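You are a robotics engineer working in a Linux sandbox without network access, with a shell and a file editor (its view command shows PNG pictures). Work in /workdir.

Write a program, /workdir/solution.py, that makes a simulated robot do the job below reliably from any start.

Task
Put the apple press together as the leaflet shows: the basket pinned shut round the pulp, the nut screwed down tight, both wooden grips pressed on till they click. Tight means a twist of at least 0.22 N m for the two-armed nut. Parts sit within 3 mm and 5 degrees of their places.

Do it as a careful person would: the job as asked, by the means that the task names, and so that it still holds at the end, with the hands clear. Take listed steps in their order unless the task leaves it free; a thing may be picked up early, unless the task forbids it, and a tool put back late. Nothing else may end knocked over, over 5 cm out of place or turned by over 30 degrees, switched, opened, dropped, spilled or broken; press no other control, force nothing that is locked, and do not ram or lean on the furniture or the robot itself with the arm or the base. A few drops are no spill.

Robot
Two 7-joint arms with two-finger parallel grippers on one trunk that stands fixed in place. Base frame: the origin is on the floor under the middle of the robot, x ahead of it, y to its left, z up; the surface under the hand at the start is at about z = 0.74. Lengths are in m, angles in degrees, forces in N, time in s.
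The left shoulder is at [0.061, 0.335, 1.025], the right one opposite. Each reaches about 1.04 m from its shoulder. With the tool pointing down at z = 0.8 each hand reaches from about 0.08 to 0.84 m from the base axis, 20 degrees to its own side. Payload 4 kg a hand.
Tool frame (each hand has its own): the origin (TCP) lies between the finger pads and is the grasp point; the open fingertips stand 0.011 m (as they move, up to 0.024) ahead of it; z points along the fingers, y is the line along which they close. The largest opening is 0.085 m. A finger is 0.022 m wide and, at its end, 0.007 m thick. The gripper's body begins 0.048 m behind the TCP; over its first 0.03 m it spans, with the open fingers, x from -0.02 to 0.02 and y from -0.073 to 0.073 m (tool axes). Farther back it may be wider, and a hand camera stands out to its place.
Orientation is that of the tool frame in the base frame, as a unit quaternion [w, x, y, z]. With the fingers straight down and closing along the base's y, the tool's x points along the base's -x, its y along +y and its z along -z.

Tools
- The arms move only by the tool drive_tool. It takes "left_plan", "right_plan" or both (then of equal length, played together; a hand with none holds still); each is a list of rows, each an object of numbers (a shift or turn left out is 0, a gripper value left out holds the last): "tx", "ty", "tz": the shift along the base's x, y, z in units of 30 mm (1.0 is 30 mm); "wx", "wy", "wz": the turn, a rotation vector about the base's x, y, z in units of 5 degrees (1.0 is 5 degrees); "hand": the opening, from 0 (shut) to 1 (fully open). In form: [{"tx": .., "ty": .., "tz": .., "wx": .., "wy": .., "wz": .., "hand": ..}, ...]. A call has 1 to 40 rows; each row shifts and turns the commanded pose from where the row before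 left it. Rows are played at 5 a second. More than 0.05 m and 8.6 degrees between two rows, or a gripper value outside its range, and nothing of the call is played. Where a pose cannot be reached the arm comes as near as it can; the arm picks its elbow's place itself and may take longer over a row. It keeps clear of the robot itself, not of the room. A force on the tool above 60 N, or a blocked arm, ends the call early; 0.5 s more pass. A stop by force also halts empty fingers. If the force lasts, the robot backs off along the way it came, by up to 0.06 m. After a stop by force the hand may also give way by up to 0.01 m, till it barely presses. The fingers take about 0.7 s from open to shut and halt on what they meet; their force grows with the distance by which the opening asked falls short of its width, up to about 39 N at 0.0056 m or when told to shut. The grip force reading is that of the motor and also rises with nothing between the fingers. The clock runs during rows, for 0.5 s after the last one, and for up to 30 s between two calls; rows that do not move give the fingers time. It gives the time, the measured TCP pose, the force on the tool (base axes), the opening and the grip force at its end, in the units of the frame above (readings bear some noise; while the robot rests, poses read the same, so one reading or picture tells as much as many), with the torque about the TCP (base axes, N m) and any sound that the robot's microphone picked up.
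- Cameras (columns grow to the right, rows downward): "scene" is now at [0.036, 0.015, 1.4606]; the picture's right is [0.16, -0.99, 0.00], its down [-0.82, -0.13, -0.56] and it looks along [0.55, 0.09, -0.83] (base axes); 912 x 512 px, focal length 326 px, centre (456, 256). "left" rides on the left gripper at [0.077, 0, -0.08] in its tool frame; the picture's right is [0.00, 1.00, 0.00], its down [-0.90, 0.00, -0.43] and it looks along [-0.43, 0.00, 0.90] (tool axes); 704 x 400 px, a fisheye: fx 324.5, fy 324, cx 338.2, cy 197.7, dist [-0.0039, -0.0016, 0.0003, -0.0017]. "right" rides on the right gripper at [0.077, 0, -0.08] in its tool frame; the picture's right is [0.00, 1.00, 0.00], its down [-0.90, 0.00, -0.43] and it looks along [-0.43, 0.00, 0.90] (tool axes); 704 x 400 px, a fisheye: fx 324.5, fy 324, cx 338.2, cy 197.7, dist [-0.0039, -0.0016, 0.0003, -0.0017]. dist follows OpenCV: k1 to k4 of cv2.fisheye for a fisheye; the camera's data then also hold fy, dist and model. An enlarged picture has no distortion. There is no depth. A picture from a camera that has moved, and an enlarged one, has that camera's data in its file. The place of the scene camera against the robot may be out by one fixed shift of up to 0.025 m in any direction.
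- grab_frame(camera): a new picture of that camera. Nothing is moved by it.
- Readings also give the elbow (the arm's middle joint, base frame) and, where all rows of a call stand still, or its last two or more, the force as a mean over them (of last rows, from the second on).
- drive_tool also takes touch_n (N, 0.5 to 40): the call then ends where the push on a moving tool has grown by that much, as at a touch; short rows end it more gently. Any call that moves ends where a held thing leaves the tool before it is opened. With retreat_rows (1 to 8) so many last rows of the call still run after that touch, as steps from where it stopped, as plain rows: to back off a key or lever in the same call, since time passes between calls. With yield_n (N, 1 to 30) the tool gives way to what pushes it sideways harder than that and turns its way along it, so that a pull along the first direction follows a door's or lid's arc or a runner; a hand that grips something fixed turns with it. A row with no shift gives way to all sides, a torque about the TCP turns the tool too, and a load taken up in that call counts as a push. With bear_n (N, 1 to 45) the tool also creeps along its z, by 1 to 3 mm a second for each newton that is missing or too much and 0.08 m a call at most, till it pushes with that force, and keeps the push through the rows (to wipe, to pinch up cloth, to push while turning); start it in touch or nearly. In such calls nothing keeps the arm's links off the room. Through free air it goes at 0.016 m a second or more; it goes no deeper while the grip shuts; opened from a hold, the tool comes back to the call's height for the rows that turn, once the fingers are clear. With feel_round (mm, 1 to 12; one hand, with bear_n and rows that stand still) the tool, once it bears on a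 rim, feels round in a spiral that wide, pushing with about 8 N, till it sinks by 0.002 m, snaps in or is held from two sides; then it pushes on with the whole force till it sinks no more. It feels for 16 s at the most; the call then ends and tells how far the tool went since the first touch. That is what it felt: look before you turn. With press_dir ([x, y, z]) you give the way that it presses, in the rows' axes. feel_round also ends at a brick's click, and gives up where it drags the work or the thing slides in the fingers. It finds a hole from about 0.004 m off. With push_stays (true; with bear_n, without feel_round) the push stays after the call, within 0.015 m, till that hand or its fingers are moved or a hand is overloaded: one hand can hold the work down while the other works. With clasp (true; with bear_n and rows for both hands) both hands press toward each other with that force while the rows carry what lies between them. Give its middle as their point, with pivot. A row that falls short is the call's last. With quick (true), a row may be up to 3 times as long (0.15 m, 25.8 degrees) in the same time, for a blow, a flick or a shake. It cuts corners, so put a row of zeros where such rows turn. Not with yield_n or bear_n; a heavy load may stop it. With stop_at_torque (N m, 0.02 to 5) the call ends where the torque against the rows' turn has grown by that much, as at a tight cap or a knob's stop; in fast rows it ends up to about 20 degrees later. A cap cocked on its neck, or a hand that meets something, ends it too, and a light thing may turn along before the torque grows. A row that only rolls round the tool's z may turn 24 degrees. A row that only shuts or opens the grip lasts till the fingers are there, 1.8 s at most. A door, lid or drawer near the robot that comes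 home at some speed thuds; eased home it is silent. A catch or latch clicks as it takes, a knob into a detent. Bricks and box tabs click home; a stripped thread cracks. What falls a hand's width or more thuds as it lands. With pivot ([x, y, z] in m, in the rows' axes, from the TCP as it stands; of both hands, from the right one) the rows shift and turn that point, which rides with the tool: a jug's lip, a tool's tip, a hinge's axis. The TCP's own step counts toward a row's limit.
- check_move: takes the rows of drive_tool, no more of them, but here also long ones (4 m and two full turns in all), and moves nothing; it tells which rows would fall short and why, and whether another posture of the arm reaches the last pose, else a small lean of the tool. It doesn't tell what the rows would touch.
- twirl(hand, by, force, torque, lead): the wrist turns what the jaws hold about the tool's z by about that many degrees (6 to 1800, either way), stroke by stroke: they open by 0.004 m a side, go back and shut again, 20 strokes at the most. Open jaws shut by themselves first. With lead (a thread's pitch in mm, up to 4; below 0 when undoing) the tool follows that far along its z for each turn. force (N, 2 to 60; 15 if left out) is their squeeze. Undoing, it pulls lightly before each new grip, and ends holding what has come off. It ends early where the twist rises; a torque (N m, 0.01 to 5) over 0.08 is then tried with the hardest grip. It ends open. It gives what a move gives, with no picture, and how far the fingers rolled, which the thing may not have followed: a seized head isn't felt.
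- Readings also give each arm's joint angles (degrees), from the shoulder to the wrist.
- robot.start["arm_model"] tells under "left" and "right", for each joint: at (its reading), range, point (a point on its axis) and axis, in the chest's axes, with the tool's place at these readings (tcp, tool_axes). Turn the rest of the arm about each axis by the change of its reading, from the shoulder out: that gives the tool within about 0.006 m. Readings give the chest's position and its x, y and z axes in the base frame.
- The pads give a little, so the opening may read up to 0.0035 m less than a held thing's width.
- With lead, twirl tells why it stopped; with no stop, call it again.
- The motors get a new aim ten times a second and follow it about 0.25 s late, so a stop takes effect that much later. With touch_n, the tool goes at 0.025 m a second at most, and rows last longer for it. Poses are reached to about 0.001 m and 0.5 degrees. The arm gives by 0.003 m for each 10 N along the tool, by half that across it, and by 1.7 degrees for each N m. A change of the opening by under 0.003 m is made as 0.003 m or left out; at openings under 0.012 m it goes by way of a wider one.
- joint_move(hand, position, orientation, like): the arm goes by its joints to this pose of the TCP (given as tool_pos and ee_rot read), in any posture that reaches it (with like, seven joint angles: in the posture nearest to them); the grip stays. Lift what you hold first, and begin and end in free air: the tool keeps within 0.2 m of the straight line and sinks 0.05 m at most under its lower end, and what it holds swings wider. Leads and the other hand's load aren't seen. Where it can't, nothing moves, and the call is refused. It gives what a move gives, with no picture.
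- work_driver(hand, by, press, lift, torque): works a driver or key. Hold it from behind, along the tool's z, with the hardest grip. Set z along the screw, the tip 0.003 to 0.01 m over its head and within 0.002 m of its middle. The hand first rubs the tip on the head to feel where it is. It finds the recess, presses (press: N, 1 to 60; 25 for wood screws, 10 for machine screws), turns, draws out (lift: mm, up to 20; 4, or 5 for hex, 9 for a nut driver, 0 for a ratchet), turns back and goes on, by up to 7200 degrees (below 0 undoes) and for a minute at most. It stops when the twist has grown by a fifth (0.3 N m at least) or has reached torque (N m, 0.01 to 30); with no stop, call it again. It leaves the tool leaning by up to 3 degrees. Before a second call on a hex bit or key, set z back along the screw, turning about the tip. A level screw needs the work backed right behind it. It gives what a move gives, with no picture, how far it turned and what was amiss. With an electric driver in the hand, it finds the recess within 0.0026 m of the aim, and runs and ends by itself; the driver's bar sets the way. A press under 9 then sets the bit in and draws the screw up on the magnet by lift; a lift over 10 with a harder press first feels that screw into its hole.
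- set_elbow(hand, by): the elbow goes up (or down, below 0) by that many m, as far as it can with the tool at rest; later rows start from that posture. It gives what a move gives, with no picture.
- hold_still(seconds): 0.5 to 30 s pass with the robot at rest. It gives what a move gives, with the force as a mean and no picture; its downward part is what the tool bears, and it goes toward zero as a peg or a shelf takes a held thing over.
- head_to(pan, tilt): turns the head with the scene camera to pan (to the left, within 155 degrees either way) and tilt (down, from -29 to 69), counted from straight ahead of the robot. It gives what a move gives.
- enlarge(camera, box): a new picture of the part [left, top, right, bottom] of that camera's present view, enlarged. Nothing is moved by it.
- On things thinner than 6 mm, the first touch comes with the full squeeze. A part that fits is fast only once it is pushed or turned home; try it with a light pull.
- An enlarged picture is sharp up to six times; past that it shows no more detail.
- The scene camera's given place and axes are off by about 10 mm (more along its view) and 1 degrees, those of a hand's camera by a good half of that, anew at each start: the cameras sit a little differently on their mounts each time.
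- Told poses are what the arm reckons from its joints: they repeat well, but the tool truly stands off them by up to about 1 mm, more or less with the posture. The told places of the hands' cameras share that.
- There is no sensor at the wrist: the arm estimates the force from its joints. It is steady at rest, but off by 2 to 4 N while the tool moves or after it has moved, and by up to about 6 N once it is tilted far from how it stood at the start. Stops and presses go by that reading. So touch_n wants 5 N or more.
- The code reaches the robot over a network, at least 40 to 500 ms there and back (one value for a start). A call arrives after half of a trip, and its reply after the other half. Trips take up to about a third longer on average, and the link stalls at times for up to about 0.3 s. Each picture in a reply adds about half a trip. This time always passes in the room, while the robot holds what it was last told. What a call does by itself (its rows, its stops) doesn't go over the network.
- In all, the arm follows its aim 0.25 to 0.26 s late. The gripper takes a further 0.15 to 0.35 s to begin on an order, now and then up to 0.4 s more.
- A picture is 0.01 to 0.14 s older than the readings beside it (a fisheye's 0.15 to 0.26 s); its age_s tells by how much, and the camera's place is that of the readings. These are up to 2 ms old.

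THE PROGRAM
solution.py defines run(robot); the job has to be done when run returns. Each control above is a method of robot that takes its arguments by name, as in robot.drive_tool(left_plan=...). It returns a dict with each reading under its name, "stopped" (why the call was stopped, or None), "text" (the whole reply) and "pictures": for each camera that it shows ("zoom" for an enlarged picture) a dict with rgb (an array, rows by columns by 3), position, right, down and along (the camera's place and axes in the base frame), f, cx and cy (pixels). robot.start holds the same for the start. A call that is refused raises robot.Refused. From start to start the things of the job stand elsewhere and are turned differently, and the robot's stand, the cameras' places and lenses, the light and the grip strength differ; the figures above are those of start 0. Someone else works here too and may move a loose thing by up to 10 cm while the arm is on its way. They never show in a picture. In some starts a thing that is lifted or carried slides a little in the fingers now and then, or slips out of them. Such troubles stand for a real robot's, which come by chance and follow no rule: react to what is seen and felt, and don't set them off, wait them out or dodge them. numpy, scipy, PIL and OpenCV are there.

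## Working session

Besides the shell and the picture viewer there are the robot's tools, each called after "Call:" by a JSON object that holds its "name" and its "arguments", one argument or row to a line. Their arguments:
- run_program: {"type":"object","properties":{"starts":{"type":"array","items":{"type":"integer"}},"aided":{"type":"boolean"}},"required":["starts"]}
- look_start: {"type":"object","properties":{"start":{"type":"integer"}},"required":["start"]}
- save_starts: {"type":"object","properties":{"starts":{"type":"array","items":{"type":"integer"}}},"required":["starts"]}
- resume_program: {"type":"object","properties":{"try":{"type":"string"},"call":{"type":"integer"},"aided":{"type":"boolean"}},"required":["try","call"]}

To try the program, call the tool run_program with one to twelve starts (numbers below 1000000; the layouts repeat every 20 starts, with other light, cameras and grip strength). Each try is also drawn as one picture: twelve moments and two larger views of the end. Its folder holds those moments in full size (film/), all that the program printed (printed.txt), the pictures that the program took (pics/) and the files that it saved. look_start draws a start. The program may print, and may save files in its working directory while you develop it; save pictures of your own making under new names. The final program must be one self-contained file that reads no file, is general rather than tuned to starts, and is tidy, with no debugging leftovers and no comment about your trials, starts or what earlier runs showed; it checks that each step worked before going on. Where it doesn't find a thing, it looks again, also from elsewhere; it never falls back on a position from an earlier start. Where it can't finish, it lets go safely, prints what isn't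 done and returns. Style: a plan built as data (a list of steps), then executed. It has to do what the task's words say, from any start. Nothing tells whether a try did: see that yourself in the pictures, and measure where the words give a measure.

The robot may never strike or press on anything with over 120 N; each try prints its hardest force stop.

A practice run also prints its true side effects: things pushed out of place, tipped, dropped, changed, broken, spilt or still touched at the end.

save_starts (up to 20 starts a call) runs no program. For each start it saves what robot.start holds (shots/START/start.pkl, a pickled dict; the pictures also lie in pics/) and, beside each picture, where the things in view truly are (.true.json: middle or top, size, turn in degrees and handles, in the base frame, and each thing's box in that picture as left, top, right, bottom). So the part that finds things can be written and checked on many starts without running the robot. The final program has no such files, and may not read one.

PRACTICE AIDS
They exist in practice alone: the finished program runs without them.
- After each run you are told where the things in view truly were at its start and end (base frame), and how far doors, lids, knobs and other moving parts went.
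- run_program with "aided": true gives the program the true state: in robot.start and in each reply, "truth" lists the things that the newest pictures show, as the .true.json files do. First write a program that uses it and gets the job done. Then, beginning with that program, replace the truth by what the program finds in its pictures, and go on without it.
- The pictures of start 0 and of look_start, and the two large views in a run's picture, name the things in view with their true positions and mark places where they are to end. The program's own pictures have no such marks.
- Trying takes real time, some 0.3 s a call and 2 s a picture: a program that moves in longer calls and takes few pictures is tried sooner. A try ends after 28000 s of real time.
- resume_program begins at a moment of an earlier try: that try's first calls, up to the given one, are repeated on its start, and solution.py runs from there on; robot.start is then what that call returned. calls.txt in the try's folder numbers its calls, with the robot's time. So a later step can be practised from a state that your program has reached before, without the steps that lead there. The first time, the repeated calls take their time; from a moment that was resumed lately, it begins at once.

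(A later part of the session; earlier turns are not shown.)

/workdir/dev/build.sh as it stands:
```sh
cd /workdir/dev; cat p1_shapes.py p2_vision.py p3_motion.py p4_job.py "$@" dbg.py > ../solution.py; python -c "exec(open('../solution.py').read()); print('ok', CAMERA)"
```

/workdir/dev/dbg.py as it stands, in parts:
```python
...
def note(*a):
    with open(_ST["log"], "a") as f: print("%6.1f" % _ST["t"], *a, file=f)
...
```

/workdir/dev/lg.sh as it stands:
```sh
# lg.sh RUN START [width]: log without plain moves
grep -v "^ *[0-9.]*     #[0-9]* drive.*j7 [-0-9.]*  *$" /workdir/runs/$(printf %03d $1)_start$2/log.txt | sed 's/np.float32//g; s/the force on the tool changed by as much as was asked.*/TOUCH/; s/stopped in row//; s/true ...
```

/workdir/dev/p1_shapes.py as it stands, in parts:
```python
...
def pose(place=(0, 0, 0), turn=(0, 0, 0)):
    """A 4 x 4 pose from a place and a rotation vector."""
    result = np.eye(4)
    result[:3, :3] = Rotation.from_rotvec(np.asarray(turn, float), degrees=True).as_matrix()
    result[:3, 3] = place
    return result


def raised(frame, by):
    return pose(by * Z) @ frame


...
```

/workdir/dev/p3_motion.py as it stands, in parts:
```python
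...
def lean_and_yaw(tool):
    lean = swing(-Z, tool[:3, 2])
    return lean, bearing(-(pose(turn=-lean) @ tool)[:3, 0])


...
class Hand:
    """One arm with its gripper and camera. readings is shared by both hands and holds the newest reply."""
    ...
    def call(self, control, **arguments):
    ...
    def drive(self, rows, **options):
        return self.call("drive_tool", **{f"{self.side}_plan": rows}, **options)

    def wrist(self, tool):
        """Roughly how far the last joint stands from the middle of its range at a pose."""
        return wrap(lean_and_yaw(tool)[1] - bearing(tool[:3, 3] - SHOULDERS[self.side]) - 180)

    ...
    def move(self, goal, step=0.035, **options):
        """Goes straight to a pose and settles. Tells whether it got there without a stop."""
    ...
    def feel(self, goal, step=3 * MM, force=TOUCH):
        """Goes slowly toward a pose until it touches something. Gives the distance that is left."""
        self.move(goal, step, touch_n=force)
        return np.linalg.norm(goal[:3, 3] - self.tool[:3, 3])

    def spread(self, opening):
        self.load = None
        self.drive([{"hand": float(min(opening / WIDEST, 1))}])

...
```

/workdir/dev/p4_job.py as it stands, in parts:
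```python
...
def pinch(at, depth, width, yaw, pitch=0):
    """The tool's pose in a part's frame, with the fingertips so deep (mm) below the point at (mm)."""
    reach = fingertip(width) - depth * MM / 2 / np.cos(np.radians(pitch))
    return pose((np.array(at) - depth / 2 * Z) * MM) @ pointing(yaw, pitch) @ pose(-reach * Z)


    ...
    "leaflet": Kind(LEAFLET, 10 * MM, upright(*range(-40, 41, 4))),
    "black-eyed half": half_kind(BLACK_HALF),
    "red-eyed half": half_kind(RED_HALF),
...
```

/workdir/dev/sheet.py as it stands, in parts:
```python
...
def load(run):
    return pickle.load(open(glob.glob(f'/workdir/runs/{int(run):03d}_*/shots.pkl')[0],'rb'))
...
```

```bash
cd /workdir/dev; python - <<'EOF'
import pickle,numpy as np
np.set_printoptions(precision=4,suppress=True,linewidth=200)
st,R=pickle.load(open('/workdir/runs/013_start3/rec.pkl','rb'))
print(st['arm_model'])
for i in (5,273): print(R[i][2]['text'])
EOF
```

```text
{'left': {'at': [-5.8, 30.48, -42.33, 76.96, 20.25, 80.15, 144.05], 'range': [[-175.0, 175.0], [-126.0, 126.0], [-175.0, 175.0], [2.0, 145.0], [-175.0, 175.0], [-117.0, 117.0], [-175.0, 175.0]], 'point': [[0.06, 0.33, -0.1284], [0.0595, 0.3353, 0.0], [0.165, 0.3525, 0.1813], [0.268, 0.3582, 0.3648], [0.431, 0.2326, 0.3313], [0.5154, 0.1712, 0.3132], [0.5153, 0.1709, 0.1458]], 'axis': [[0.0, 0.0, -1.0], [-0.1011, 0.9949, 0.0], [0.5047, 0.0513, 0.8618], [0.5026, 0.7941, -0.3416], [0.7976, -0.5784, -0.171], [0.587, 0.8096, -0.0006], [-0.0003, -0.0005, -1.0]], 'slides': [False, False, False, False, False, False, False], 'tcp': [0.5152, 0.1709, 0.0037], 'tool_axes': [[-1.0, -0.0002, 0.0003], [-0.0002, 1.0, -0.0005], [-0.0003, -0.0005, -1.0]]}, 'right': {'at': [-28.18, 26.22, -57.93, 86.18, 22.42, 80.02, 148.95], 'range': [[-175.0, 175.0],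 [-126.0, 126.0], [-175.0, 175.0], [2.0, 145.0], [-175.0, 175.0], [-117.0, 117.0], [-175.0, 175.0]], 'point': [[0.06, -0.33, -0.1284], [0.0575, -0.3347, 0.0], [0.1364, -0.3843, 0.1887], [0.2157, -0.4229, 0.3798], [0.3889, -0.312, 0.3459], [0.4783, -0.2581, 0.3275], [0.4782, -0.2582, 0.16]], 'axis': [[0.0, 0.0, 1.0], [0.4723, 0.8814, 0.0], [-0.3895, 0.2087, -0.8971], [-0.4194, 0.827, 0.3745], [-0.8442, -0.507, 0.1742], [-0.515, 0.8572, -0.0011], [0.0002, 0.0014, 1.0]], 'slides': [False, False, False, False, False, False, False], 'tcp': [0.4781, -0.2584, 0.018], 'tool_axes': [[-1.0, 0.001, 0.0002], [0.001, 1.0, -0.0014], [-0.0002, -0.0014, -1.0]]}}
time_s: 22.9
left_tool_pos: [0.3598, 0.4996, 1.0999]
left_ee_rot: [-0.001, 0.985, 0.175, -0.002]
left_ft_force: [-0.8, 1.7, 1.1]
left_moment: [-0.24, -0.02, -0.04]
left_grip_width: 0.0853
left_grasp_force: 0.1
left_joint angles: [-19.2, 4.2, 11.4, 92.2, -0.7, 83.8, 10.4]
left_elbow: [0.089, 0.346, 1.444]
right_tool_pos: [0.526, 0.0987, 1.0001]
right_ee_rot: [0.119, 0.822, -0.532, 0.169]
right_ft_force: [-0.2, 1.0, -0.8]
right_moment: [-0.25, -0.16, 0.01]
right_grip_width: 0.0853
right_grasp_force: 0.1
right_joint angles: [52.2, 67.4, -1.2, 4.6, 24.5, 118.5, -108.8]
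right_elbow: [0.302, -0.026, 1.1862]
right hand out of reach, approached as far as the arm can: row 17 (row 17: joint 6 at its end (1 is at the shoulder); short by 0.032 m and 3.0 degrees)
right joints allow a turn about the tool's z of: [60.0, -280.0]
chest position: [0.0, 0.0002, 1.0249]
chest axes: [[1.0, 0.0, 0.0], [0.0, 1.0, 0.0], [0.0, 0.0, 1.0]]
head pan, tilt: [22.9, 54.7]
time_s: 755.8
left_tool_pos: [0.3602, 0.4994, 1.0999]
left_ee_rot: [0.0, 0.985, 0.174, 0.002]
left_ft_force: [-1.9, 2.1, 0.4]
left_moment: [-0.35, -0.22, -0.03]
left_grip_width: 0.0276
left_grasp_force: 0.1
left_joint angles: [-13.6, 4.0, 17.5, 92.7, -1.3, 83.4, 11.2]
left_elbow: [0.0891, 0.343, 1.4438]
right_tool_pos: [0.5672, 0.1161, 1.0159]
right_ee_rot: [0.002, 0.998, 0.06, 0.01]
right_ft_force: [-1.4, 0.8, 0.3]
right_moment: [-0.12, -0.28, 0.04]
right_grip_width: 0.0229
right_grasp_force: 37.1
right_joint angles: [41.7, 64.8, 2.6, 2.3, -1.5, 112.0, -34.3]
right_elbow: [0.3479, -0.0808, 1.203]
right hand out of reach, approached as far as the arm can: row 11 (row 11: joint 4 at its end (1 is at the shoulder); short by 0.028 m and 0.0 degrees)
right joints allow a turn about the tool's z of: [140.0, -210.0]
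chest position: [0.0, 0.0002, 1.0249]
chest axes: [[1.0, 0.0, 0.0], [0.0, 1.0, 0.0], [0.0, 0.0, 1.0]]
head pan, tilt: [22.9, 54.7]
```

```bash
cd /workdir/dev; for s in 2 3 4 5 8 9 10 11 13; do echo "== $s"; sh lg.sh 13 $s 400 | grep -E " rest " | sed 's/^ *[0-9.]* rest //; s/-eyed half//; s/first /1/; s/second /2/; s/  */ /g' | awk '{n=$1; z=$NF; if (z=="]") z=$(NF-1); gsub(/\]/,"",z); printf "%s:%s ", n, z} END {print ""}'; sh lg.sh 13 $s 600 | grep -E "twirl" | sed 's/yaw.*lead.: 2}//' | cut -c1-250; done
```

```text
== 2
black:-0.61 red:-1.7 1pin:-0.88 2pin:-0.68 disc:1.28 1spacer:0.46 2spacer:0.61 washer:0.49 nut:-1.08 1grip:3.25 2grip:18.89 2grip:3.43 
 616.5     #255 twirl r [431.  101.8 948.4]  ['fingers rolled: 910.0', 'strokes: 6']
 676.9     #256 twirl r [431.3 102.2 944.7]  ['fingers rolled: 720.0', 'strokes: 5']
 742.1     #257 twirl r [431.  102.3 941.9]  ['fingers rolled: 553.0', 'strokes: 6', 'stopped: the twist at the wrist rose to the torque asked for']
== 3
black:9.88 black:1.07 red:-0.79 1pin:0.02 2pin:-0.38 disc:0.98 1spacer:0.29 2spacer:0.29 washer:0.36 nut:-0.96 1grip:2.16 2grip:20.75 2grip:20.38 2grip:19.38 
 555.6     #234 twirl r [550.1  97.2 949.3]  ['fingers rolled: 880.0', 'strokes: 6']
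 618.7     #235 twirl r [550.   97.6 946.4]  ['fingers rolled: 730.0', 'strokes: 5']
 680.7     #236 twirl r [551.8  94.9 947.6]  ['fingers rolled: 540.0', 'strokes: 4', 'stopped: the grip shut on nothing']
 683.1     #237 twirl r [551.8  94.9 947.6]  ['fingers rolled: 0.0', 'strokes: 0', 'stopped: the jaws are shut, and hold nothing']
 685.5     #238 twirl r [551.8  94.9 947.6]  ['fingers rolled: 0.0', 'strokes: 0', 'stopped: the jaws are shut, and hold nothing']
 687.8     #239 twirl r [551.8  94.9 947.6]  ['fingers rolled: 0.0', 'strokes: 0', 'stopped: the jaws are shut, and hold nothing']
== 4
black:-1.55 red:-0.24 1pin:-1.13 disc:0.2 1spacer:0.47 washer:-2.94 nut:-0.97 1grip:19.45 1grip:3.89 2grip:3.42 
 519.1     #259 twirl r [530.7  93.  948.8]  ['fingers rolled: 880.0', 'strokes: 6']
 581.2     #260 twirl r [530.3  91.9 946.6]  ['fingers rolled: 730.0', 'strokes: 5']
 646.5     #261 twirl r [530.5  92.5 943.8]  ['fingers rolled: 552.0', 'strokes: 6', 'stopped: the twist at the wrist rose to the torque asked for']
== 5
black:-1.07 red:-1.68 1pin:0.33 2pin:0.19 disc:0.84 1spacer:1.12 2spacer:0.73 washer:0.65 nut:-0.51 1grip:17.5 1grip:3.02 2grip:2.95 
 501.4     #227 twirl r [521.   85.6 948.7]  ['fingers rolled: 900.0', 'strokes: 6']
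 562.5     #228 twirl r [521.7  86.2 945.5]  ['fingers rolled: 710.0', 'strokes: 5']
 641.9     #229 twirl r [522.   85.8 942.7]  ['fingers rolled: 660.0', 'strokes: 7']
 654.5     #230 twirl r [521.7  86.1 942.7]  ['fingers rolled: 1.0', 'strokes: 2', 'stopped: the twist at the wrist rose to the torque asked for']
== 8
black:-0.76 red:-0.55 1pin:1.33 2pin:0.22 disc:0.87 1spacer:0.16 2spacer:0.72 washer:0.24 1grip:-3.43 2grip:-4.09 
 505.4     #265 twirl r [ 439.1 -125.1  794.5]  ['fingers rolled: 147.0', 'strokes: 2', 'stopped: the grip shut on nothing']
 507.4     #266 twirl r [ 439.1 -125.1  794.5]  ['fingers rolled: 0.0', 'strokes: 0', 'stopped: the jaws are shut, and hold nothing']
 509.5     #267 twirl r [ 439.1 -125.1  794.5]  ['fingers rolled: 0.0', 'strokes: 0', 'stopped: the jaws are shut, and hold nothing']
 511.6     #268 twirl r [ 439.1 -125.1  794.5]  ['fingers rolled: 0.0', 'strokes: 0', 'stopped: the jaws are shut, and hold nothing']
 513.8     #269 twirl r [ 439.1 -125.1  794.5]  ['fingers rolled: 0.0', 'strokes: 0', 'stopped: the jaws are shut, and hold nothing']
 515.9     #270 twirl r [ 439.1 -125.1  794.5]  ['fingers rolled: 0.0', 'strokes: 0', 'stopped: the jaws are shut, and hold nothing']
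== 9
black:-1.22 red:-0.95 1pin:-1.36 2pin:-1.68 disc:0.17 1spacer:0.33 2spacer:0.23 washer:-0.65 nut:-0.55 1grip:17.84 1grip:9.25 1grip:12.48 2grip:2.53 
 478.9     #227 twirl r [493.7  93.7 949.2]  ['fingers rolled: 900.0', 'strokes: 6']
 539.5     #228 twirl r [493.4  93.4 946. ]  ['fingers rolled: 710.0', 'strokes: 5']
 606.5     #229 twirl r [493.2  93.6 942.7]  ['fingers rolled: 579.0', 'strokes: 6', 'stopped: the twist at the wrist rose to the torque asked for']
== 10
black:-1.98 red:1.57 1pin:0.26 2pin:-0.08 disc:2.01 1spacer:1.47 2spacer:1.78 washer:1.56 nut:5.28 nut:4.79 nut:1.53 1grip:19.33 1grip:19.88 1grip:21.48 2grip:21.14 2grip:21.12 2grip:21.17 
 517.6     #265 twirl r [434.5  85.3 950.7]  ['fingers rolled: 920.0', 'strokes: 6']
 578.7     #266 twirl r [433.8  85.5 947.7]  ['fingers rolled: 720.0', 'strokes: 5']
 643.7     #267 twirl r [433.7  84.9 944.6]  ['fingers rolled: 553.0', 'strokes: 6', 'stopped: the twist at the wrist rose to the torque asked for']
== 11
black:1.28 red:-1.25 1pin:-1.33 2pin:-0.24 disc:0.57 1spacer:0.37 2spacer:0.07 washer:-0.6 nut:-0.74 1grip:18.97 1grip:18.19 1grip:18.92 2grip:22.04 2grip:21.64 2grip:21.41 
 555.7     #243 twirl r [449.5 119.5 949.9]  ['fingers rolled: 880.0', 'strokes: 6']
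 602.9     #244 twirl r [452.2 117.9 952.6]  ['fingers rolled: 370.0', 'strokes: 3', 'stopped: the grip shut on nothing']
 605.1     #245 twirl r [452.3 117.9 952.6]  ['fingers rolled: 0.0', 'strokes: 0', 'stopped: the jaws are shut, and hold nothing']
 607.3     #246 twirl r [452.3 117.9 952.6]  ['fingers rolled: 0.0', 'strokes: 0', 'stopped: the jaws are shut, and hold nothing']
 609.6     #247 twirl r [452.3 117.9 952.6]  ['fingers rolled: 0.0', 'strokes: 0', 'stopped: the jaws are shut, and hold nothing']
 611.9     #248 twirl r [452.3 117.9 952.6]  ['fingers rolled: 0.0', 'strokes: 0', 'stopped: the jaws are shut, and hold nothing']
== 13
black:0.05 red:-1.89 1pin:0.08 2pin:-0.53 disc:1.26 1spacer:0.59 2spacer:0.3 washer:-0.34 nut:-1.8 1grip:2.4 
 543.3     #249 twirl r [543.1  87.3 950.4]  ['fingers rolled: 890.0', 'strokes: 6']
 604.2     #250 twirl r [543.2  87.4 947.7]  ['fingers rolled: 720.0', 'strokes: 5']
 634.6     #251 twirl r [543.9  86.8 949.9]  ['fingers rolled: 119.0', 'strokes: 2', 'stopped: the grip shut on nothing']
 636.8     #252 twirl r [543.9  86.8 949.9]  ['fingers rolled: 0.0', 'strokes: 0', 'stopped: the jaws are shut, and hold nothing']
 639.0     #253 twirl r [543.9  86.8 949.9]  ['fingers rolled: 0.0', 'strokes: 0', 'stopped: the jaws are shut, and hold nothing']
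 641.4     #254 twirl r [543.9  86.8 949.9]  ['fingers rolled: 0.0', 'strokes: 0', 'stopped: the jaws are shut, and hold nothing']
```

```bash
cd /workdir/dev; for s in 2 3 5 9 10 11; do echo "== $s"; sh lg.sh 13 $s 400 | grep -B1 -E " sits " | grep -v "^--" | paste - - | sed 's/^.*| E/E/; s/  */ /g; s/\.\([0-9]\)[0-9][0-9][0-9]*/.\1/g'; done
```

```text
== 2
E [-0. -0.6 -0.2] yaw -0.2 tt 0	 190.8 sits black-eyed half 0.92 [-0.6 -0.21 -0.06] 0.3 -0.3
E [ 2.5 0.9 -0.2] yaw -0.1 tt 0	 234.0 sits red-eyed half 0.91 [-2.36 0.63 -0.02] 1.4 -0.2
E [-0.5 -1.2 -0.2] yaw 99.8 tt 0	 275.9 sits first pin 0.93 [ 1.36 -0.06 -0.04] 1.5 -0.3
E [ 2.9 -0.4 -0.3] yaw 107.1 tt 0	 312.7 sits second pin 0.99 [ 0.92 1.52 -0.15] 1.8 -0.0
E [-0.1 -1.2 -2.3] yaw 92.7 tt 0	 382.2 sits disc 0.99 [ 0.66 0.6 -2.2 ] 0.2 -0.1
E [-0. -0.2 0.6] yaw 96.0 tt 0	 423.4 sits first spacer 0.81 [0.34 0.64 0.73] 0.9 0.2
E [ 0.4 -0.9 0.7] yaw 86.7 tt 0	 463.1 sits second spacer 0.78 [0.9 0.37 0.88] 2.0 -0.0
E [ 0. -0.7 1.9] yaw 100.8 tt 0	 503.1 sits washer 0.96 [0.81 0.02 2.07] 0.3 -0.0
E [-0.5 -0.5 -1.6] yaw -179.8 tt 0	 541.3 sits nut 0.92 [-0.08 0.13 -1.52] 1.1 -0.8
E [ 0.9 -1.1 -2.6] yaw 88.7 tt 0	 790.4 sits first grip 0.84 [-0.17 0.3 -0.11] 0.1 0.0
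E [-0.9 0.3 -3.4] yaw 65.2 tt 0	 840.4 sits second grip 0.9 [-0.25 -0.18 -0.96] 0.1 0.6
== 3
E [-3. -0.1 -0.8] yaw 0.4 tt 0	 163.1 sits black-eyed half 0.94 [-1.12 -0.61 -0.51] 0.6 -0.3
E [-0.9 -1.4 -0.2] yaw 0.2 tt 0	 204.3 sits red-eyed half 0.93 [-1.46 -0.67 0.13] 0.8 0.3
E [-1.8 -1.7 -1.2] yaw 49.0 tt 0	 246.2 sits first pin 0.97 [ 0.44 -0.06 -0.91] 0.6 -0.8
E [-2.7 -0.7 -1.1] yaw 81.5 tt 0	 281.1 sits second pin 0.94 [ 0.05 0.11 -0.79] 0.6 0.6
E [-0.8 -0.1 -2.6] yaw 104.8 tt 0	 328.4 sits disc 1.0 [ 0.59 -0.51 -2.33] 0.3 0.1
E [-0.7 0.1 -0. ] yaw 65.7 tt 0	 369.5 sits first spacer 0.8 [0.05 0.05 0.26] 1.5 -0.0
E [-1.1 -0.4 -0.2] yaw 64.7 tt 0	 407.6 sits second spacer 0.81 [-0.03 -0.87 0.11] 1.6 -0.1
E [-0.8 -0.1 1.6] yaw 49.8 tt 0	 445.6 sits washer 0.99 [1.4 0.59 1.92] 0.6 0.0
E [-0.9 0.7 -2.1] yaw -179.9 tt 0	 481.8 sits nut 0.91 [ 0.21 0.27 -1.84] 1.4 0.2
E [-1.1 -0.6 -3.2] yaw 52.0 tt 0	 730.9 sits first grip 0.79 [ 1.54 -0.07 -0.87] 0.3 0.7
E [-23.1 55.4 78.9] yaw 97.8 tt 107	 792.7 sits second grip 0.3 [0.79 0.48 0.29] 1.9 0.1
== 5
E [-1.6 -0.2 -1. ] yaw 0.4 tt 0	 142.1 sits black-eyed half 0.93 [-1.01 0.04 -0.92] 0.9 -0.0
E [-1.1 -0.5 -0.4] yaw 0.4 tt 0	 178.8 sits red-eyed half 0.91 [-0.89 0.43 -0.27] 0.6 0.0
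E [-2. -0.4 -0.6] yaw 79.9 tt 0	 216.7 sits first pin 0.95 [ 1.34 -0.58 -0.44] 0.8 -0.6
E [-0.2 -0.2 -0.9] yaw 100.8 tt 0	 248.0 sits second pin 0.96 [-0.38 1.46 -0.77] 1.2 -0.7
E [-1.4 0.2 -2.5] yaw 86.1 tt 0	 290.0 sits disc 1.0 [-0.19 -0.71 -2.33] 0.4 -0.0
E [-1. 0.4 0.2] yaw 92.4 tt 0	 325.1 sits first spacer 0.77 [0.49 0.2 0.37] 0.9 0.1
E [-0.7 0.6 0.7] yaw 77.1 tt 0	 359.1 sits second spacer 0.74 [-0.03 0.07 0.82] 0.4 -0.0
E [-0.9 0.6 2.4] yaw 88.0 tt 0	 393.5 sits washer 1.0 [ 0.71 -0.13 2.55] 0.9 -0.1
E [-0.7 0.4 -1.5] yaw -179.6 tt 0	 426.9 sits nut 0.9 [ 0. -0.46 -1.42] 1.1 0.1
E [-0.3 -0.6 -3. ] yaw 118.0 tt 0	 703.5 sits first grip 0.83 [ 0.04 0.32 -0.31] 0.2 -0.8
E [-1.4 0.5 -3. ] yaw 91.2 tt 0	 741.4 sits second grip 0.85 [ 0.02 -0.04 -0.34] 0.0 -0.6
== 9
E [ 1.3 1.1 -0.9] yaw 0.1 tt 0	 133.9 sits black-eyed half 0.93 [-0.64 0.41 -0.68] 0.1 -0.0
E [ 3.5 2. -0.8] yaw 0.2 tt 0	 170.0 sits red-eyed half 0.94 [-2.51 1.06 -0.55] 1.2 -0.0
E [ 1.1 0.8 -1.5] yaw 65.5 tt 0	 205.4 sits first pin 0.95 [ 2.3 1.51 -1.27] 0.4 -0.7
E [ 1.6 2.2 -0.8] yaw 108.0 tt 0	 235.1 sits second pin 0.95 [ 0.9 0.6 -0.61] 0.3 -0.2
E [ 0.8 0.1 -3.7] yaw 85.5 tt 0	 275.8 sits disc 1.0 [ 0.11 -0.13 -3.49] 0.3 0.1
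E [ 0.4 0.5 -0.1] yaw 104.2 tt 0	 310.1 sits first spacer 0.87 [0.07 0.09 0.15] 1.0 0.0
E [ 0.7 -0. -0.1] yaw 84.3 tt 0	 341.8 sits second spacer 0.87 [-0.06 -0.3 0.09] 0.9 -0.0
E [0.4 0.7 0.8] yaw 108.3 tt 0	 373.8 sits washer 1.0 [1. 0.39 1.01] 0.7 -0.0
E [ 0.6 0.7 -1.7] yaw 179.7 tt 0	 405.3 sits nut 0.92 [-0.46 0.09 -1.47] 0.9 0.2
E [ 1.2 0. -4.6] yaw 128.0 tt 0	 658.4 sits first grip 0.84 [ 0.78 1.11 -0.47] 0.1 -0.2
E [-0.2 1.2 -4.3] yaw 93.2 tt 0	 692.6 sits second grip 0.88 [ 1.54 0.18 -0.25] 0.1 -0.3
== 10
E [ 1.5 0.6 -0.5] yaw 0.2 tt 0	 153.6 sits black-eyed half 0.93 [ 0.3 0.58 -0.55] 0.5 -0.9
E [ 2.1 0.5 -0.2] yaw -0.4 tt 0	 189.1 sits red-eyed half 0.96 [-1.52 0.96 -0.23] 0.8 -0.5
E [ 2.5 0.9 -0.2] yaw 85.2 tt 0	 223.4 sits first pin 0.92 [-0.88 0.83 -0.25] 1.5 -0.0
E [ 0.1 -0. -0.1] yaw 103.9 tt 0	 260.3 sits second pin 0.98 [ 0.13 -0.28 -0.13] 1.3 0.6
E [ 1.9 -0.7 -1.5] yaw 78.3 tt 0	 304.3 sits disc 0.99 [ 0.11 -0.19 -1.53] 0.5 -0.1
E [ 2.1 -0.4 1.3] yaw 92.4 tt 0	 338.4 sits first spacer 0.84 [ 0.12 -0.28 1.32] 0.5 -0.1
E [ 2. -0.6 1.8] yaw 84.6 tt 0	 369.9 sits second spacer 0.8 [-0.15 0.2 1.79] 0.4 0.0
E [ 2.3 -0.5 2.6] yaw 92.6 tt 0	 401.5 sits washer 0.97 [ 0.74 -0.07 2.61] 0.4 0.0
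E [ 1.3 0.2 -0.2] yaw -179.8 tt 0	 443.4 sits nut 0.92 [-0.47 -0.3 -0.18] 1.3 1.5
E [ 3.1 -0.7 -8.3] yaw 46.0 tt 25	 694.7 sits first grip 0.28 [ 0.57 -0.25 0.5 ] 0.2 -0.3
E [-22. -3.5 81.3] yaw 116.5 tt 103	 740.0 sits second grip 0.23 [2.58 1.91 0.11] 0.9 0.1
== 11
E [ 1.7 -1.3 -0.6] yaw 0.2 tt 0	 145.1 sits black-eyed half 0.91 [-1.21 -0.07 -0.74] 0.3 0.1
E [ 2.6 -0.8 -0.5] yaw -0.3 tt 0	 189.2 sits red-eyed half 0.92 [-1.38 0.79 -0.65] 0.8 -0.2
E [ 1.7 -1.1 -0.2] yaw 109.2 tt 0	 230.1 sits first pin 0.95 [ 0.04 0.64 -0.31] 0.6 0.2
E [ 1. -0.7 -0.8] yaw 89.6 tt 0	 265.4 sits second pin 0.94 [-0.64 0.06 -0.89] 0.3 0.7
E [ 0.5 -1.8 -2.7] yaw 93.0 tt 0	 315.0 sits disc 1.0 [-0.5 -0.8 -2.81] 0.1 0.0
E [ 0.7 -1.5 -0.2] yaw 85.3 tt 0	 373.1 sits first spacer 0.85 [ 0.17 -0.07 -0.31] 0.7 0.1
E [ 0.6 -1.7 0.1] yaw 82.1 tt 0	 408.7 sits second spacer 0.87 [ 0.51 0.37 -0. ] 1.7 0.0
E [ 0.5 -1.3 1. ] yaw 92.0 tt 0	 445.1 sits washer 1.0 [-0.28 -0.03 0.9 ] 0.6 -0.0
E [ 0.9 -1.1 -1.4] yaw 179.9 tt 0	 481.2 sits nut 0.93 [-0.11 0.48 -1.56] 1.3 0.8
E [ 1.7 -1.9 -3.6] yaw 103.2 tt 0	 672.0 sits first grip 0.92 [1.04 2.76 1.37] 0.1 -0.8
E [-98.3 -28.3 -5.2] yaw -168.0 tt 0	 727.1 sits second grip 0.35 [ 0.41 -1.55 -0.27] 1.5 0.0
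```

```bash
cd /workdir/dev; sed -n 250,260p ../runs/013_start2/calls.txt; cat > e3.py <<'EOF'

def run(robot):
    readings = dict(robot.start); r = robot.grab_frame(camera="right"); readings.update(r)
    hand = Hand(robot, "right", readings)
    def tr():
        t = {t["name"]: t for t in robot.grab_frame(camera="right")["truth"]}
        return t["two-armed nut"], t["iron press pan"]
    nut, pan = tr(); note(nut, pan)
    hand.move(raised(hand.tool, 0.03)); hand.spread(0.045)
    F = pose((*nut["centre"][:2], nut["foot_top_z"][0]), nut["yaw"] * Z)
    g = min([F @ pinch((0, 0, 24), 18, 0.031, y) for y in (0, 180)], key=lambda t: abs(hand.wrist(t)))
    hand.move(raised(g, 0.04)); hand.feel(g); hand.spread(0)
    def st(d):
        r = hand.drive([{"wz": -d / 5}, {"wz": 0.0}, {"wz": 0.0}])
        n, p = tr(); note("M", d, "yaw %.2f" % lean_and_yaw(hand.tool)[1], r["right_moment"], r["right_ft_force"], "nut", n["yaw"], "pan", p["yaw"], p["centre"])
    for d in [-1] * 6 + [-4] * 4 + [4] * 3 + [1.5] * 16: st(d)
    hand.spread(0.045); st(0)
EOF
sh build.sh e3.py
```

```text
250 541.3 s drive_tool
251 541.8 s enlarge
252 544.1 s drive_tool
253 547.1 s drive_tool
254 551.2 s drive_tool
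255 616.5 s twirl
256 676.9 s twirl
257 742.1 s twirl
258 744.3 s drive_tool
259 745.8 s drive_tool
260 748.6 s drive_tool
ok [[ 0.   -0.9  -0.43  0.08]
 [ 1.    0.    0.    0.  ]
 [ 0.   -0.43  0.9  -0.08]
 [ 0.    0.    0.    1.  ]]
```

Call:
{"name": "resume_program", "arguments": {
  "try": "013_start2",
  "call": 257,
  "aided": true
}}

```text
start 2: the program ran to its end; ended at 823 s after 68 calls; force stops 0; side effects: none; picture: runs/014_start2/film.png
truly, at the start (base frame, m): iron press pan middle [0.419, 0.096, 0.83], turned -65.0 degrees; basket half with black eyes middle [0.553, 0.342, 0.783], turned -84.0 degrees; basket half with red eyes middle [0.44, 0.334, 0.783], turned 87.0 degrees; pressing disc middle [0.547, -0.102, 0.756], turned -87.0 degrees; thick steel washer middle [0.396, -0.259, 0.744], turned -102.0 degrees; brass-headed pin middle [0.455, 0.513, 0.771], turned -96.0 degrees; dark spacer block middle [0.45, -0.07, 0.747], turned -90.0 degrees; brass-headed pin middle [0.676, 0.402, 0.771], turned -99.0 degrees; dark spacer block middle [0.449, -0.168, 0.747], turned -97.0 degrees; two-armed nut middle [0.369, -0.123, 0.76], turned -110.0 degrees; wooden grip middle [0.622, -0.225, 0.761], turned -78.0 degrees; wooden grip middle [0.667, -0.278, 0.761], turned -53.0 degrees; leaflet middle [0.739, 0.125, 0.873], turned -91.0 degrees
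truly, at the end (base frame, m): iron press pan middle [0.419, 0.096, 0.83], turned -65.0 degrees; basket half with black eyes middle [0.457, 0.114, 0.813], turned -65.0 degrees; basket half with red eyes middle [0.406, 0.09, 0.813], turned 115.0 degrees; pressing disc middle [0.432, 0.103, 0.846], turned -83.0 degrees; thick steel washer middle [0.432, 0.102, 0.896], turned -106.0 degrees; brass-headed pin middle [0.466, 0.029, 0.838], turned 165.0 degrees; dark spacer block middle [0.432, 0.102, 0.884], turned -122.0 degrees; dark spacer block middle [0.432, 0.103, 0.869], turned -117.0 degrees; two-armed nut middle [0.432, 0.102, 0.92], turned 161.0 degrees; wooden grip middle [0.622, -0.225, 0.761], turned -78.0 degrees; wooden grip middle [0.667, -0.278, 0.761], turned -53.0 degrees; leaflet middle [0.739, 0.125, 0.873], turned -91.0 degrees; pin holder middle [0.455, 0.513, 0.758], turned -96.0 degrees; pin holder middle [0.676, 0.402, 0.758], turned -99.0 degrees
```

```bash
cd /workdir; grep -E " M |centre" runs/014_start2/log.txt | cut -c1-220
```

```text
   0.0 {'name': 'two-armed nut', 'centre': [0.432, 0.102, 0.92], 'size': [0.122, 0.03, 0.04], 'yaw': 163.0, 'tilt': 0, 'foot_top_z': [0.9, 0.94]} {'name': 'iron press pan', 'centre': [0.419, 0.096, 0.83], 'size': [0.18, 
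 756.9 M -1 yaw 163.32 [-0.31, 0.18, -0.23] [0.4, 1.7, 0.4] nut 163.0 pan -65.0 [0.419, 0.096, 0.83]
 759.1 M -1 yaw 164.13 [-0.31, 0.19, -0.32] [0.3, 1.5, 0.1] nut 163.0 pan -65.0 [0.419, 0.096, 0.83]
 761.3 M -1 yaw 165.52 [-0.11, 0.12, -0.15] [0.5, 0.6, -0.7] nut 165.0 pan -65.0 [0.419, 0.096, 0.83]
 763.6 M -1 yaw 166.22 [-0.17, -0.03, -0.46] [-0.3, 1.2, -0.4] nut 165.0 pan -65.0 [0.419, 0.096, 0.83]
 765.8 M -1 yaw 167.37 [-0.32, 0.24, -0.01] [1.4, 0.7, 0.2] nut 166.0 pan -65.0 [0.419, 0.096, 0.83]
 768.0 M -1 yaw 168.64 [-0.31, 0.19, -0.15] [0.8, 0.2, 0.1] nut 168.0 pan -65.0 [0.419, 0.096, 0.83]
 770.3 M -4 yaw 172.66 [-0.17, 0.16, 0.18] [1.2, 1.4, 1.2] nut 172.0 pan -65.0 [0.419, 0.096, 0.83]
 772.4 M -4 yaw 176.91 [-0.29, 0.2, -0.16] [0.6, 2.0, -0.2] nut 176.0 pan -65.0 [0.419, 0.096, 0.83]
 774.5 M -4 yaw -179.08 [-0.16, 0.1, -0.02] [0.6, 1.8, 0.0] nut -180.0 pan -65.0 [0.419, 0.096, 0.83]
 776.7 M -4 yaw -175.30 [-0.35, -0.02, -0.12] [-0.1, 1.8, 1.1] nut -176.0 pan -65.0 [0.419, 0.096, 0.83]
 778.9 M 4 yaw -178.85 [-0.4, 0.0, -0.05] [-0.8, 1.8, 0.8] nut -179.0 pan -65.0 [0.419, 0.096, 0.83]
 781.0 M 4 yaw 177.02 [-0.15, 0.25, 0.06] [0.0, 0.9, 0.9] nut 177.0 pan -65.0 [0.419, 0.096, 0.83]
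 783.3 M 4 yaw 173.00 [-0.23, 0.07, 0.2] [-0.3, 1.2, 0.5] nut 173.0 pan -65.0 [0.419, 0.096, 0.83]
 785.5 M 1.5 yaw 171.74 [-0.31, -0.03, 0.28] [-1.0, 1.5, 0.2] nut 172.0 pan -65.0 [0.419, 0.096, 0.83]
 787.7 M 1.5 yaw 170.24 [-0.24, -0.01, 0.31] [-1.0, 0.7, 0.1] nut 170.0 pan -65.0 [0.419, 0.096, 0.83]
 789.9 M 1.5 yaw 168.75 [-0.08, 0.23, 0.13] [1.5, 0.9, -0.3] nut 169.0 pan -65.0 [0.419, 0.096, 0.83]
 792.0 M 1.5 yaw 167.26 [0.07, 0.24, 0.24] [1.5, -0.5, 0.4] nut 168.0 pan -65.0 [0.419, 0.096, 0.83]
 794.2 M 1.5 yaw 165.75 [0.01, 0.09, 0.02] [-0.1, 0.1, -0.8] nut 167.0 pan -65.0 [0.419, 0.096, 0.83]
 796.4 M 1.5 yaw 164.26 [-0.44, 0.3, 0.36] [0.0, 1.0, -0.6] nut 165.0 pan -65.0 [0.419, 0.096, 0.83]
 798.6 M 1.5 yaw 162.98 [-0.11, 0.04, 0.23] [0.3, 1.6, -0.9] nut 164.0 pan -65.0 [0.419, 0.096, 0.83]
 800.9 M 1.5 yaw 161.36 [0.06, -0.03, 0.28] [-0.2, 0.6, -0.8] nut 163.0 pan -65.0 [0.419, 0.096, 0.83]
 803.1 M 1.5 yaw 159.96 [-0.29, 0.36, 0.45] [0.0, 1.1, -0.3] nut 162.0 pan -65.0 [0.419, 0.096, 0.83]
 805.3 M 1.5 yaw 158.55 [-0.2, 0.26, 0.47] [-0.2, 3.8, -0.9] nut 162.0 pan -65.0 [0.419, 0.096, 0.83]
 807.5 M 1.5 yaw 156.93 [-0.06, 0.2, 0.16] [-2.8, 2.4, -1.7] nut 162.0 pan -65.0 [0.419, 0.096, 0.83]
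 809.7 M 1.5 yaw 155.18 [-0.16, 0.22, 0.28] [0.9, 1.2, -1.8] nut 162.0 pan -65.0 [0.419, 0.096, 0.83]
 812.1 M 1.5 yaw 153.98 [-0.29, 0.13, 0.12] [-0.9, 1.1, -0.6] nut 161.0 pan -65.0 [0.419, 0.096, 0.83]
 814.2 M 1.5 yaw 152.34 [-0.28, 0.23, 0.26] [-0.1, 0.8, -0.7] nut 161.0 pan -65.0 [0.419, 0.096, 0.83]
 816.4 M 1.5 yaw 150.93 [-0.04, 0.15, 0.38] [0.8, -0.6, -0.9] nut 161.0 pan -65.0 [0.419, 0.096, 0.83]
 818.7 M 1.5 yaw 149.40 [-0.41, 0.3, 0.36] [0.6, 1.3, 0.2] nut 161.0 pan -65.0 [0.419, 0.096, 0.83]
 822.4 M 0 yaw 148.68 [-0.24, 0.13, 0.0] [-0.2, 0.9, 0.0] nut 161.0 pan -65.0 [0.419, 0.096, 0.83]
```

```bash
cd /workdir/dev; sh lg.sh 13 2 160 | awk '$1>530 && $1<556' | head; cat > e3.py <<'EOF'

def run(robot):
    readings = dict(robot.start); r = robot.grab_frame(camera="right"); readings.update(r)
    hand = Hand(robot, "right", readings)
    def tr():
        t = {t["name"]: t for t in hand.call("hold_still", seconds=0.5)["truth"]}
        return t["two-armed nut"], t["iron press pan"]
    def rep(*a):
        n, p = tr(); note("M", *a, "yaw %.2f" % lean_and_yaw(hand.tool)[1], readings["right_ft_force"], "nut", n["yaw"], n["tilt"], n["foot_top_z"], "pan", p["yaw"], p["centre"]); return n
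    nut, pan = tr(); note(nut, pan)
    hand.spread(0.042)
    F = pose((*nut["centre"][:2], nut["foot_top_z"][0]), nut["yaw"] * Z)
    g = min([F @ pinch((0, 0, 24), 19, 0.042, y) for y in (0, 180)], key=lambda t: abs(hand.wrist(t) - 114))
    note("wrist", hand.wrist(g))
    hand.move(raised(g, 0.04)); hand.move(raised(g, 0.016))
    for i in range(16):
        g = raised(g, -0.001 * (i < 12))
        hand.move(raised(g, 0.016)); hand.feel(g, 0.004)
        r = hand.drive([{"wz": -228 / 12 / 5}] * 12, stop_at_torque=0.35)
        rep(i, r["stopped"], r["right_moment"])
        if r["stopped"]: break
        hand.drive([{"tz": 0.016 / 0.03}, {"tz": 0.0}] + [{"wz": 228 / 10 / 5}] * 10)
    def st(d):
        hand.drive([{"wz": -d / 5}, {"wz": 0.0}, {"wz": 0.0}])
        m = np.array([hand.call("hold_still", seconds=0.5)["right_moment"] for _ in range(8)])
        rep(d, m.mean(0), m[:, 2].std().round(2))
    for d in [0, -5, -5]: st(d)
    for d in [2] * 9: st(d)
EOF
sh build.sh e3.py
```

```text
 534.1     #246 drive r [431.  102.  938.4] yaw -170.6 lean 0.2 F [-0.5, 0.5, 0.4] w 0.0304 j7 -15.5 {'touch_n': 6} [" 14 (right hand): TOUCH
 534.1 rest nut (0, 0) [-0.75 -0.17 -1.08]
 534.1   fit #247 NUT q 0.82 [430.4 101.1 911.4] yaw 9.2 tilt 0.5 d [-0.2 -0.   0.6] | E [-1.6 -0.9 -0.6] yaw -179.8 tt 0
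 534.1   fit #247 NUT q 0.77 [430.8 101.2 910.5] yaw 9.4 tilt 1.2 d [0.1 0.1 4.7] | E [-1.2 -0.8 -1.5] yaw -179.6 tt 0
 534.1   fit #247 NUT q 0.63 [429.9 100.9 902. ] yaw 9.7 tilt 0.7 d [-0.7 -0.2  1.2] | E [ -2.1  -1.1 -10. ] yaw -179.3 tt 0
 534.1 hold nut [0.82 0.77 0.63] hold [ 0.7  0.6 27. ]
 537.1       TRUTH two-armed nut [432. 102. 932.] tilt 0 yaw -171.0 foot 0.912
 541.3   fit #251 PAN q 0.82 [431.6 101.4 739.9] yaw -154.9 tilt 0.0 d [ 0.2  0.1 -0. ] | E [ 0.7 -0.2 -0.1] yaw 0.1 tt 0
 541.3   fit #251 NUT q 0.92 [431.5 101.5 910.4] yaw 9.2 tilt 1.2 d [-0.1  0.1 -1.5] | E [-0.5 -0.5 -1.6] yaw -179.8 tt 0
 541.3 sits nut 0.92 [-0.08  0.13 -1.52] 1.173986388767453 -0.8852919975720264
ok [[ 0.   -0.9  -0.43  0.08]
 [ 1.    0.    0.    0.  ]
 [ 0.   -0.43  0.9  -0.08]
 [ 0.    0.    0.    1.  ]]
```

Call:
{"name": "resume_program", "arguments": {
  "try": "013_start2",
  "call": 251,
  "aided": true
}}

```text
start 2: the program ran to its end; ended at 919 s after 189 calls; force stops 0; side effects: press nut is still touched; picture: runs/015_start2/film.png
truly, at the start (base frame, m): iron press pan middle [0.419, 0.096, 0.83], turned -65.0 degrees; basket half with black eyes middle [0.553, 0.342, 0.783], turned -84.0 degrees; basket half with red eyes middle [0.44, 0.334, 0.783], turned 87.0 degrees; pressing disc middle [0.547, -0.102, 0.756], turned -87.0 degrees; thick steel washer middle [0.396, -0.259, 0.744], turned -102.0 degrees; brass-headed pin middle [0.455, 0.513, 0.771], turned -96.0 degrees; dark spacer block middle [0.45, -0.07, 0.747], turned -90.0 degrees; brass-headed pin middle [0.676, 0.402, 0.771], turned -99.0 degrees; dark spacer block middle [0.449, -0.168, 0.747], turned -97.0 degrees; two-armed nut middle [0.369, -0.123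, 0.76], turned -110.0 degrees; wooden grip middle [0.622, -0.225, 0.761], turned -78.0 degrees; wooden grip middle [0.667, -0.278, 0.761], turned -53.0 degrees; leaflet middle [0.739, 0.125, 0.873], turned -91.0 degrees
truly, at the end (base frame, m): iron press pan middle [0.418, 0.099, 0.83], turned -75.0 degrees; basket half with black eyes middle [0.458, 0.11, 0.813], turned -74.0 degrees; basket half with red eyes middle [0.404, 0.095, 0.813], turned 106.0 degrees; pressing disc middle [0.432, 0.104, 0.846], turned -93.0 degrees; thick steel washer middle [0.432, 0.103, 0.896], turned -116.0 degrees; brass-headed pin middle [0.452, 0.026, 0.838], turned 155.0 degrees; dark spacer block middle [0.432, 0.103, 0.884], turned -132.0 degrees; brass-headed pin middle [0.409, 0.179, 0.838], turned 178.0 degrees; dark spacer block middle [0.432, 0.104, 0.869], turned -127.0 degrees; two-armed nut middle [0.431, 0.103, 0.92], turned 145.0 degrees; wooden grip middle [0.622, -0.225, 0.761], turned -78.0 degrees; wooden grip middle [0.667, -0.278, 0.761], turned -53.0 degrees; leaflet middle [0.739, 0.125, 0.873], turned -91.0 degrees; pin holder middle [0.455, 0.513, 0.758], turned -96.0 degrees; pin holder middle [0.676, 0.402, 0.758], turned -99.0 degrees
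```

```bash
cd /workdir; grep -E " M |wrist|Error|line" runs/015_start2/log.txt | cut -c1-220
```

```text
 545.2 wrist 139.33026648908566
 563.0 M 0 None [-0.09, 0.22, 0.07] yaw 140.99 [0.3, 0.8, -0.6] nut 9.0 0 [0.911, 0.951] pan -65.0 [0.419, 0.096, 0.83]
 578.0 M 1 None [-0.15, 0.19, -0.02] yaw 140.99 [0.7, 2.1, -0.3] nut -171.0 0 [0.91, 0.95] pan -65.0 [0.419, 0.096, 0.83]
 593.0 M 2 None [-0.17, 0.11, -0.1] yaw 141.21 [-0.5, 1.5, 0.9] nut 9.0 0 [0.909, 0.949] pan -65.0 [0.419, 0.096, 0.83]
 608.6 M 3 None [-0.19, 0.15, 0.09] yaw 140.85 [0.5, 1.7, -0.5] nut -173.0 0 [0.908, 0.948] pan -65.0 [0.419, 0.096, 0.83]
 623.7 M 4 None [-0.02, 0.11, -0.02] yaw 140.99 [0.9, 0.8, -0.3] nut 9.0 0 [0.907, 0.947] pan -65.0 [0.419, 0.096, 0.83]
 638.5 M 5 None [-0.36, 0.16, 0.09] yaw 141.10 [0.8, 1.9, -0.3] nut -171.0 0 [0.906, 0.946] pan -65.0 [0.419, 0.096, 0.83]
 654.4 M 6 None [0.1, 0.04, -0.08] yaw 141.36 [1.0, 0.6, 0.4] nut 9.0 0 [0.905, 0.945] pan -65.0 [0.419, 0.096, 0.83]
 670.7 M 7 None [-0.06, 0.26, -0.25] yaw 140.85 [0.8, 0.2, -0.7] nut -171.0 0 [0.904, 0.944] pan -65.0 [0.419, 0.096, 0.83]
 685.7 M 8 None [0.04, 0.21, -0.09] yaw 140.74 [0.7, 0.5, -0.8] nut 9.0 0 [0.903, 0.943] pan -65.0 [0.419, 0.096, 0.83]
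 700.7 M 9 None [0.06, 0.25, 0.0] yaw 140.85 [0.9, 0.4, -0.4] nut -171.0 0 [0.902, 0.942] pan -65.0 [0.419, 0.096, 0.83]
 715.9 M 10 None [-0.1, 0.06, -0.04] yaw 140.74 [-0.7, 1.4, 0.8] nut 9.0 0 [0.901, 0.941] pan -65.0 [0.419, 0.096, 0.83]
 731.8 M 11 None [-0.05, 0.19, 0.0] yaw 140.85 [1.4, 0.9, -1.1] nut -171.0 0 [0.9, 0.94] pan -65.0 [0.419, 0.097, 0.83]
 744.8 M 12 stopped in row 6 (right hand): the torque grew by the amount asked; the commanded pose is now the measured one [-0.19, 0.01, -0.07] yaw -74.73 [0.6, -0.4, 0.4] nut 146.0 0 [0.9, 0.94] pan -74.0 [0.418, 0.099,
 759.2 M 0 [ 0.1   0.04 -0.11] 0.01 yaw -74.73 [0.2, -0.4, 0.3] nut 146.0 0 [0.9, 0.94] pan -74.0 [0.418, 0.099, 0.83]
 773.5 M -5 [ 0.09  0.15 -0.06] 0.01 yaw -69.80 [1.0, -0.6, -0.6] nut 146.0 0 [0.9, 0.94] pan -74.0 [0.418, 0.099, 0.83]
 787.9 M -5 [-0.24 -0.14 -0.08] 0.0 yaw -64.68 [-1.1, 1.4, 0.4] nut 146.0 0 [0.9, 0.94] pan -74.0 [0.418, 0.099, 0.83]
 802.4 M 2 [-0.21  0.11 -0.02] 0.01 yaw -66.74 [0.4, 1.2, -0.4] nut 146.0 0 [0.9, 0.94] pan -74.0 [0.418, 0.099, 0.83]
 816.7 M 2 [-0.13  0.24 -0.08] 0.01 yaw -68.56 [1.2, 0.7, -0.8] nut 146.0 0 [0.9, 0.94] pan -74.0 [0.418, 0.099, 0.83]
 831.1 M 2 [-0.12  0.04 -0.15] 0.01 yaw -70.62 [0.1, 0.5, -1.2] nut 146.0 0 [0.9, 0.94] pan -74.0 [0.418, 0.099, 0.83]
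 845.5 M 2 [-0.25  0.14 -0.12] 0.01 yaw -72.43 [0.7, 1.6, -0.3] nut 146.0 0 [0.9, 0.94] pan -74.0 [0.418, 0.099, 0.83]
 860.0 M 2 [-0.08  0.08 -0.09] 0.01 yaw -74.73 [-0.1, 0.5, 0.9] nut 146.0 0 [0.9, 0.94] pan -74.0 [0.418, 0.099, 0.83]
 874.3 M 2 [-0.12  0.13 -0.1 ] 0.01 yaw -76.76 [0.0, 0.3, -1.3] nut 146.0 0 [0.9, 0.94] pan -74.0 [0.418, 0.099, 0.83]
 889.0 M 2 [-0.26  0.17 -0.08] 0.01 yaw -78.55 [0.4, 1.4, 0.7] nut 146.0 0 [0.9, 0.94] pan -74.0 [0.418, 0.099, 0.83]
 903.5 M 2 [-0.32  0.11 -0.08] 0.01 yaw -80.34 [0.3, 1.9, 0.3] nut 146.0 0 [0.9, 0.94] pan -74.0 [0.418, 0.099, 0.83]
 918.7 M 2 [-0.06  0.06  0.32] 0.04 yaw -81.97 [-0.6, 0.6, -0.3] nut 145.0 0 [0.9, 0.94] pan -75.0 [0.418, 0.099, 0.83]
```

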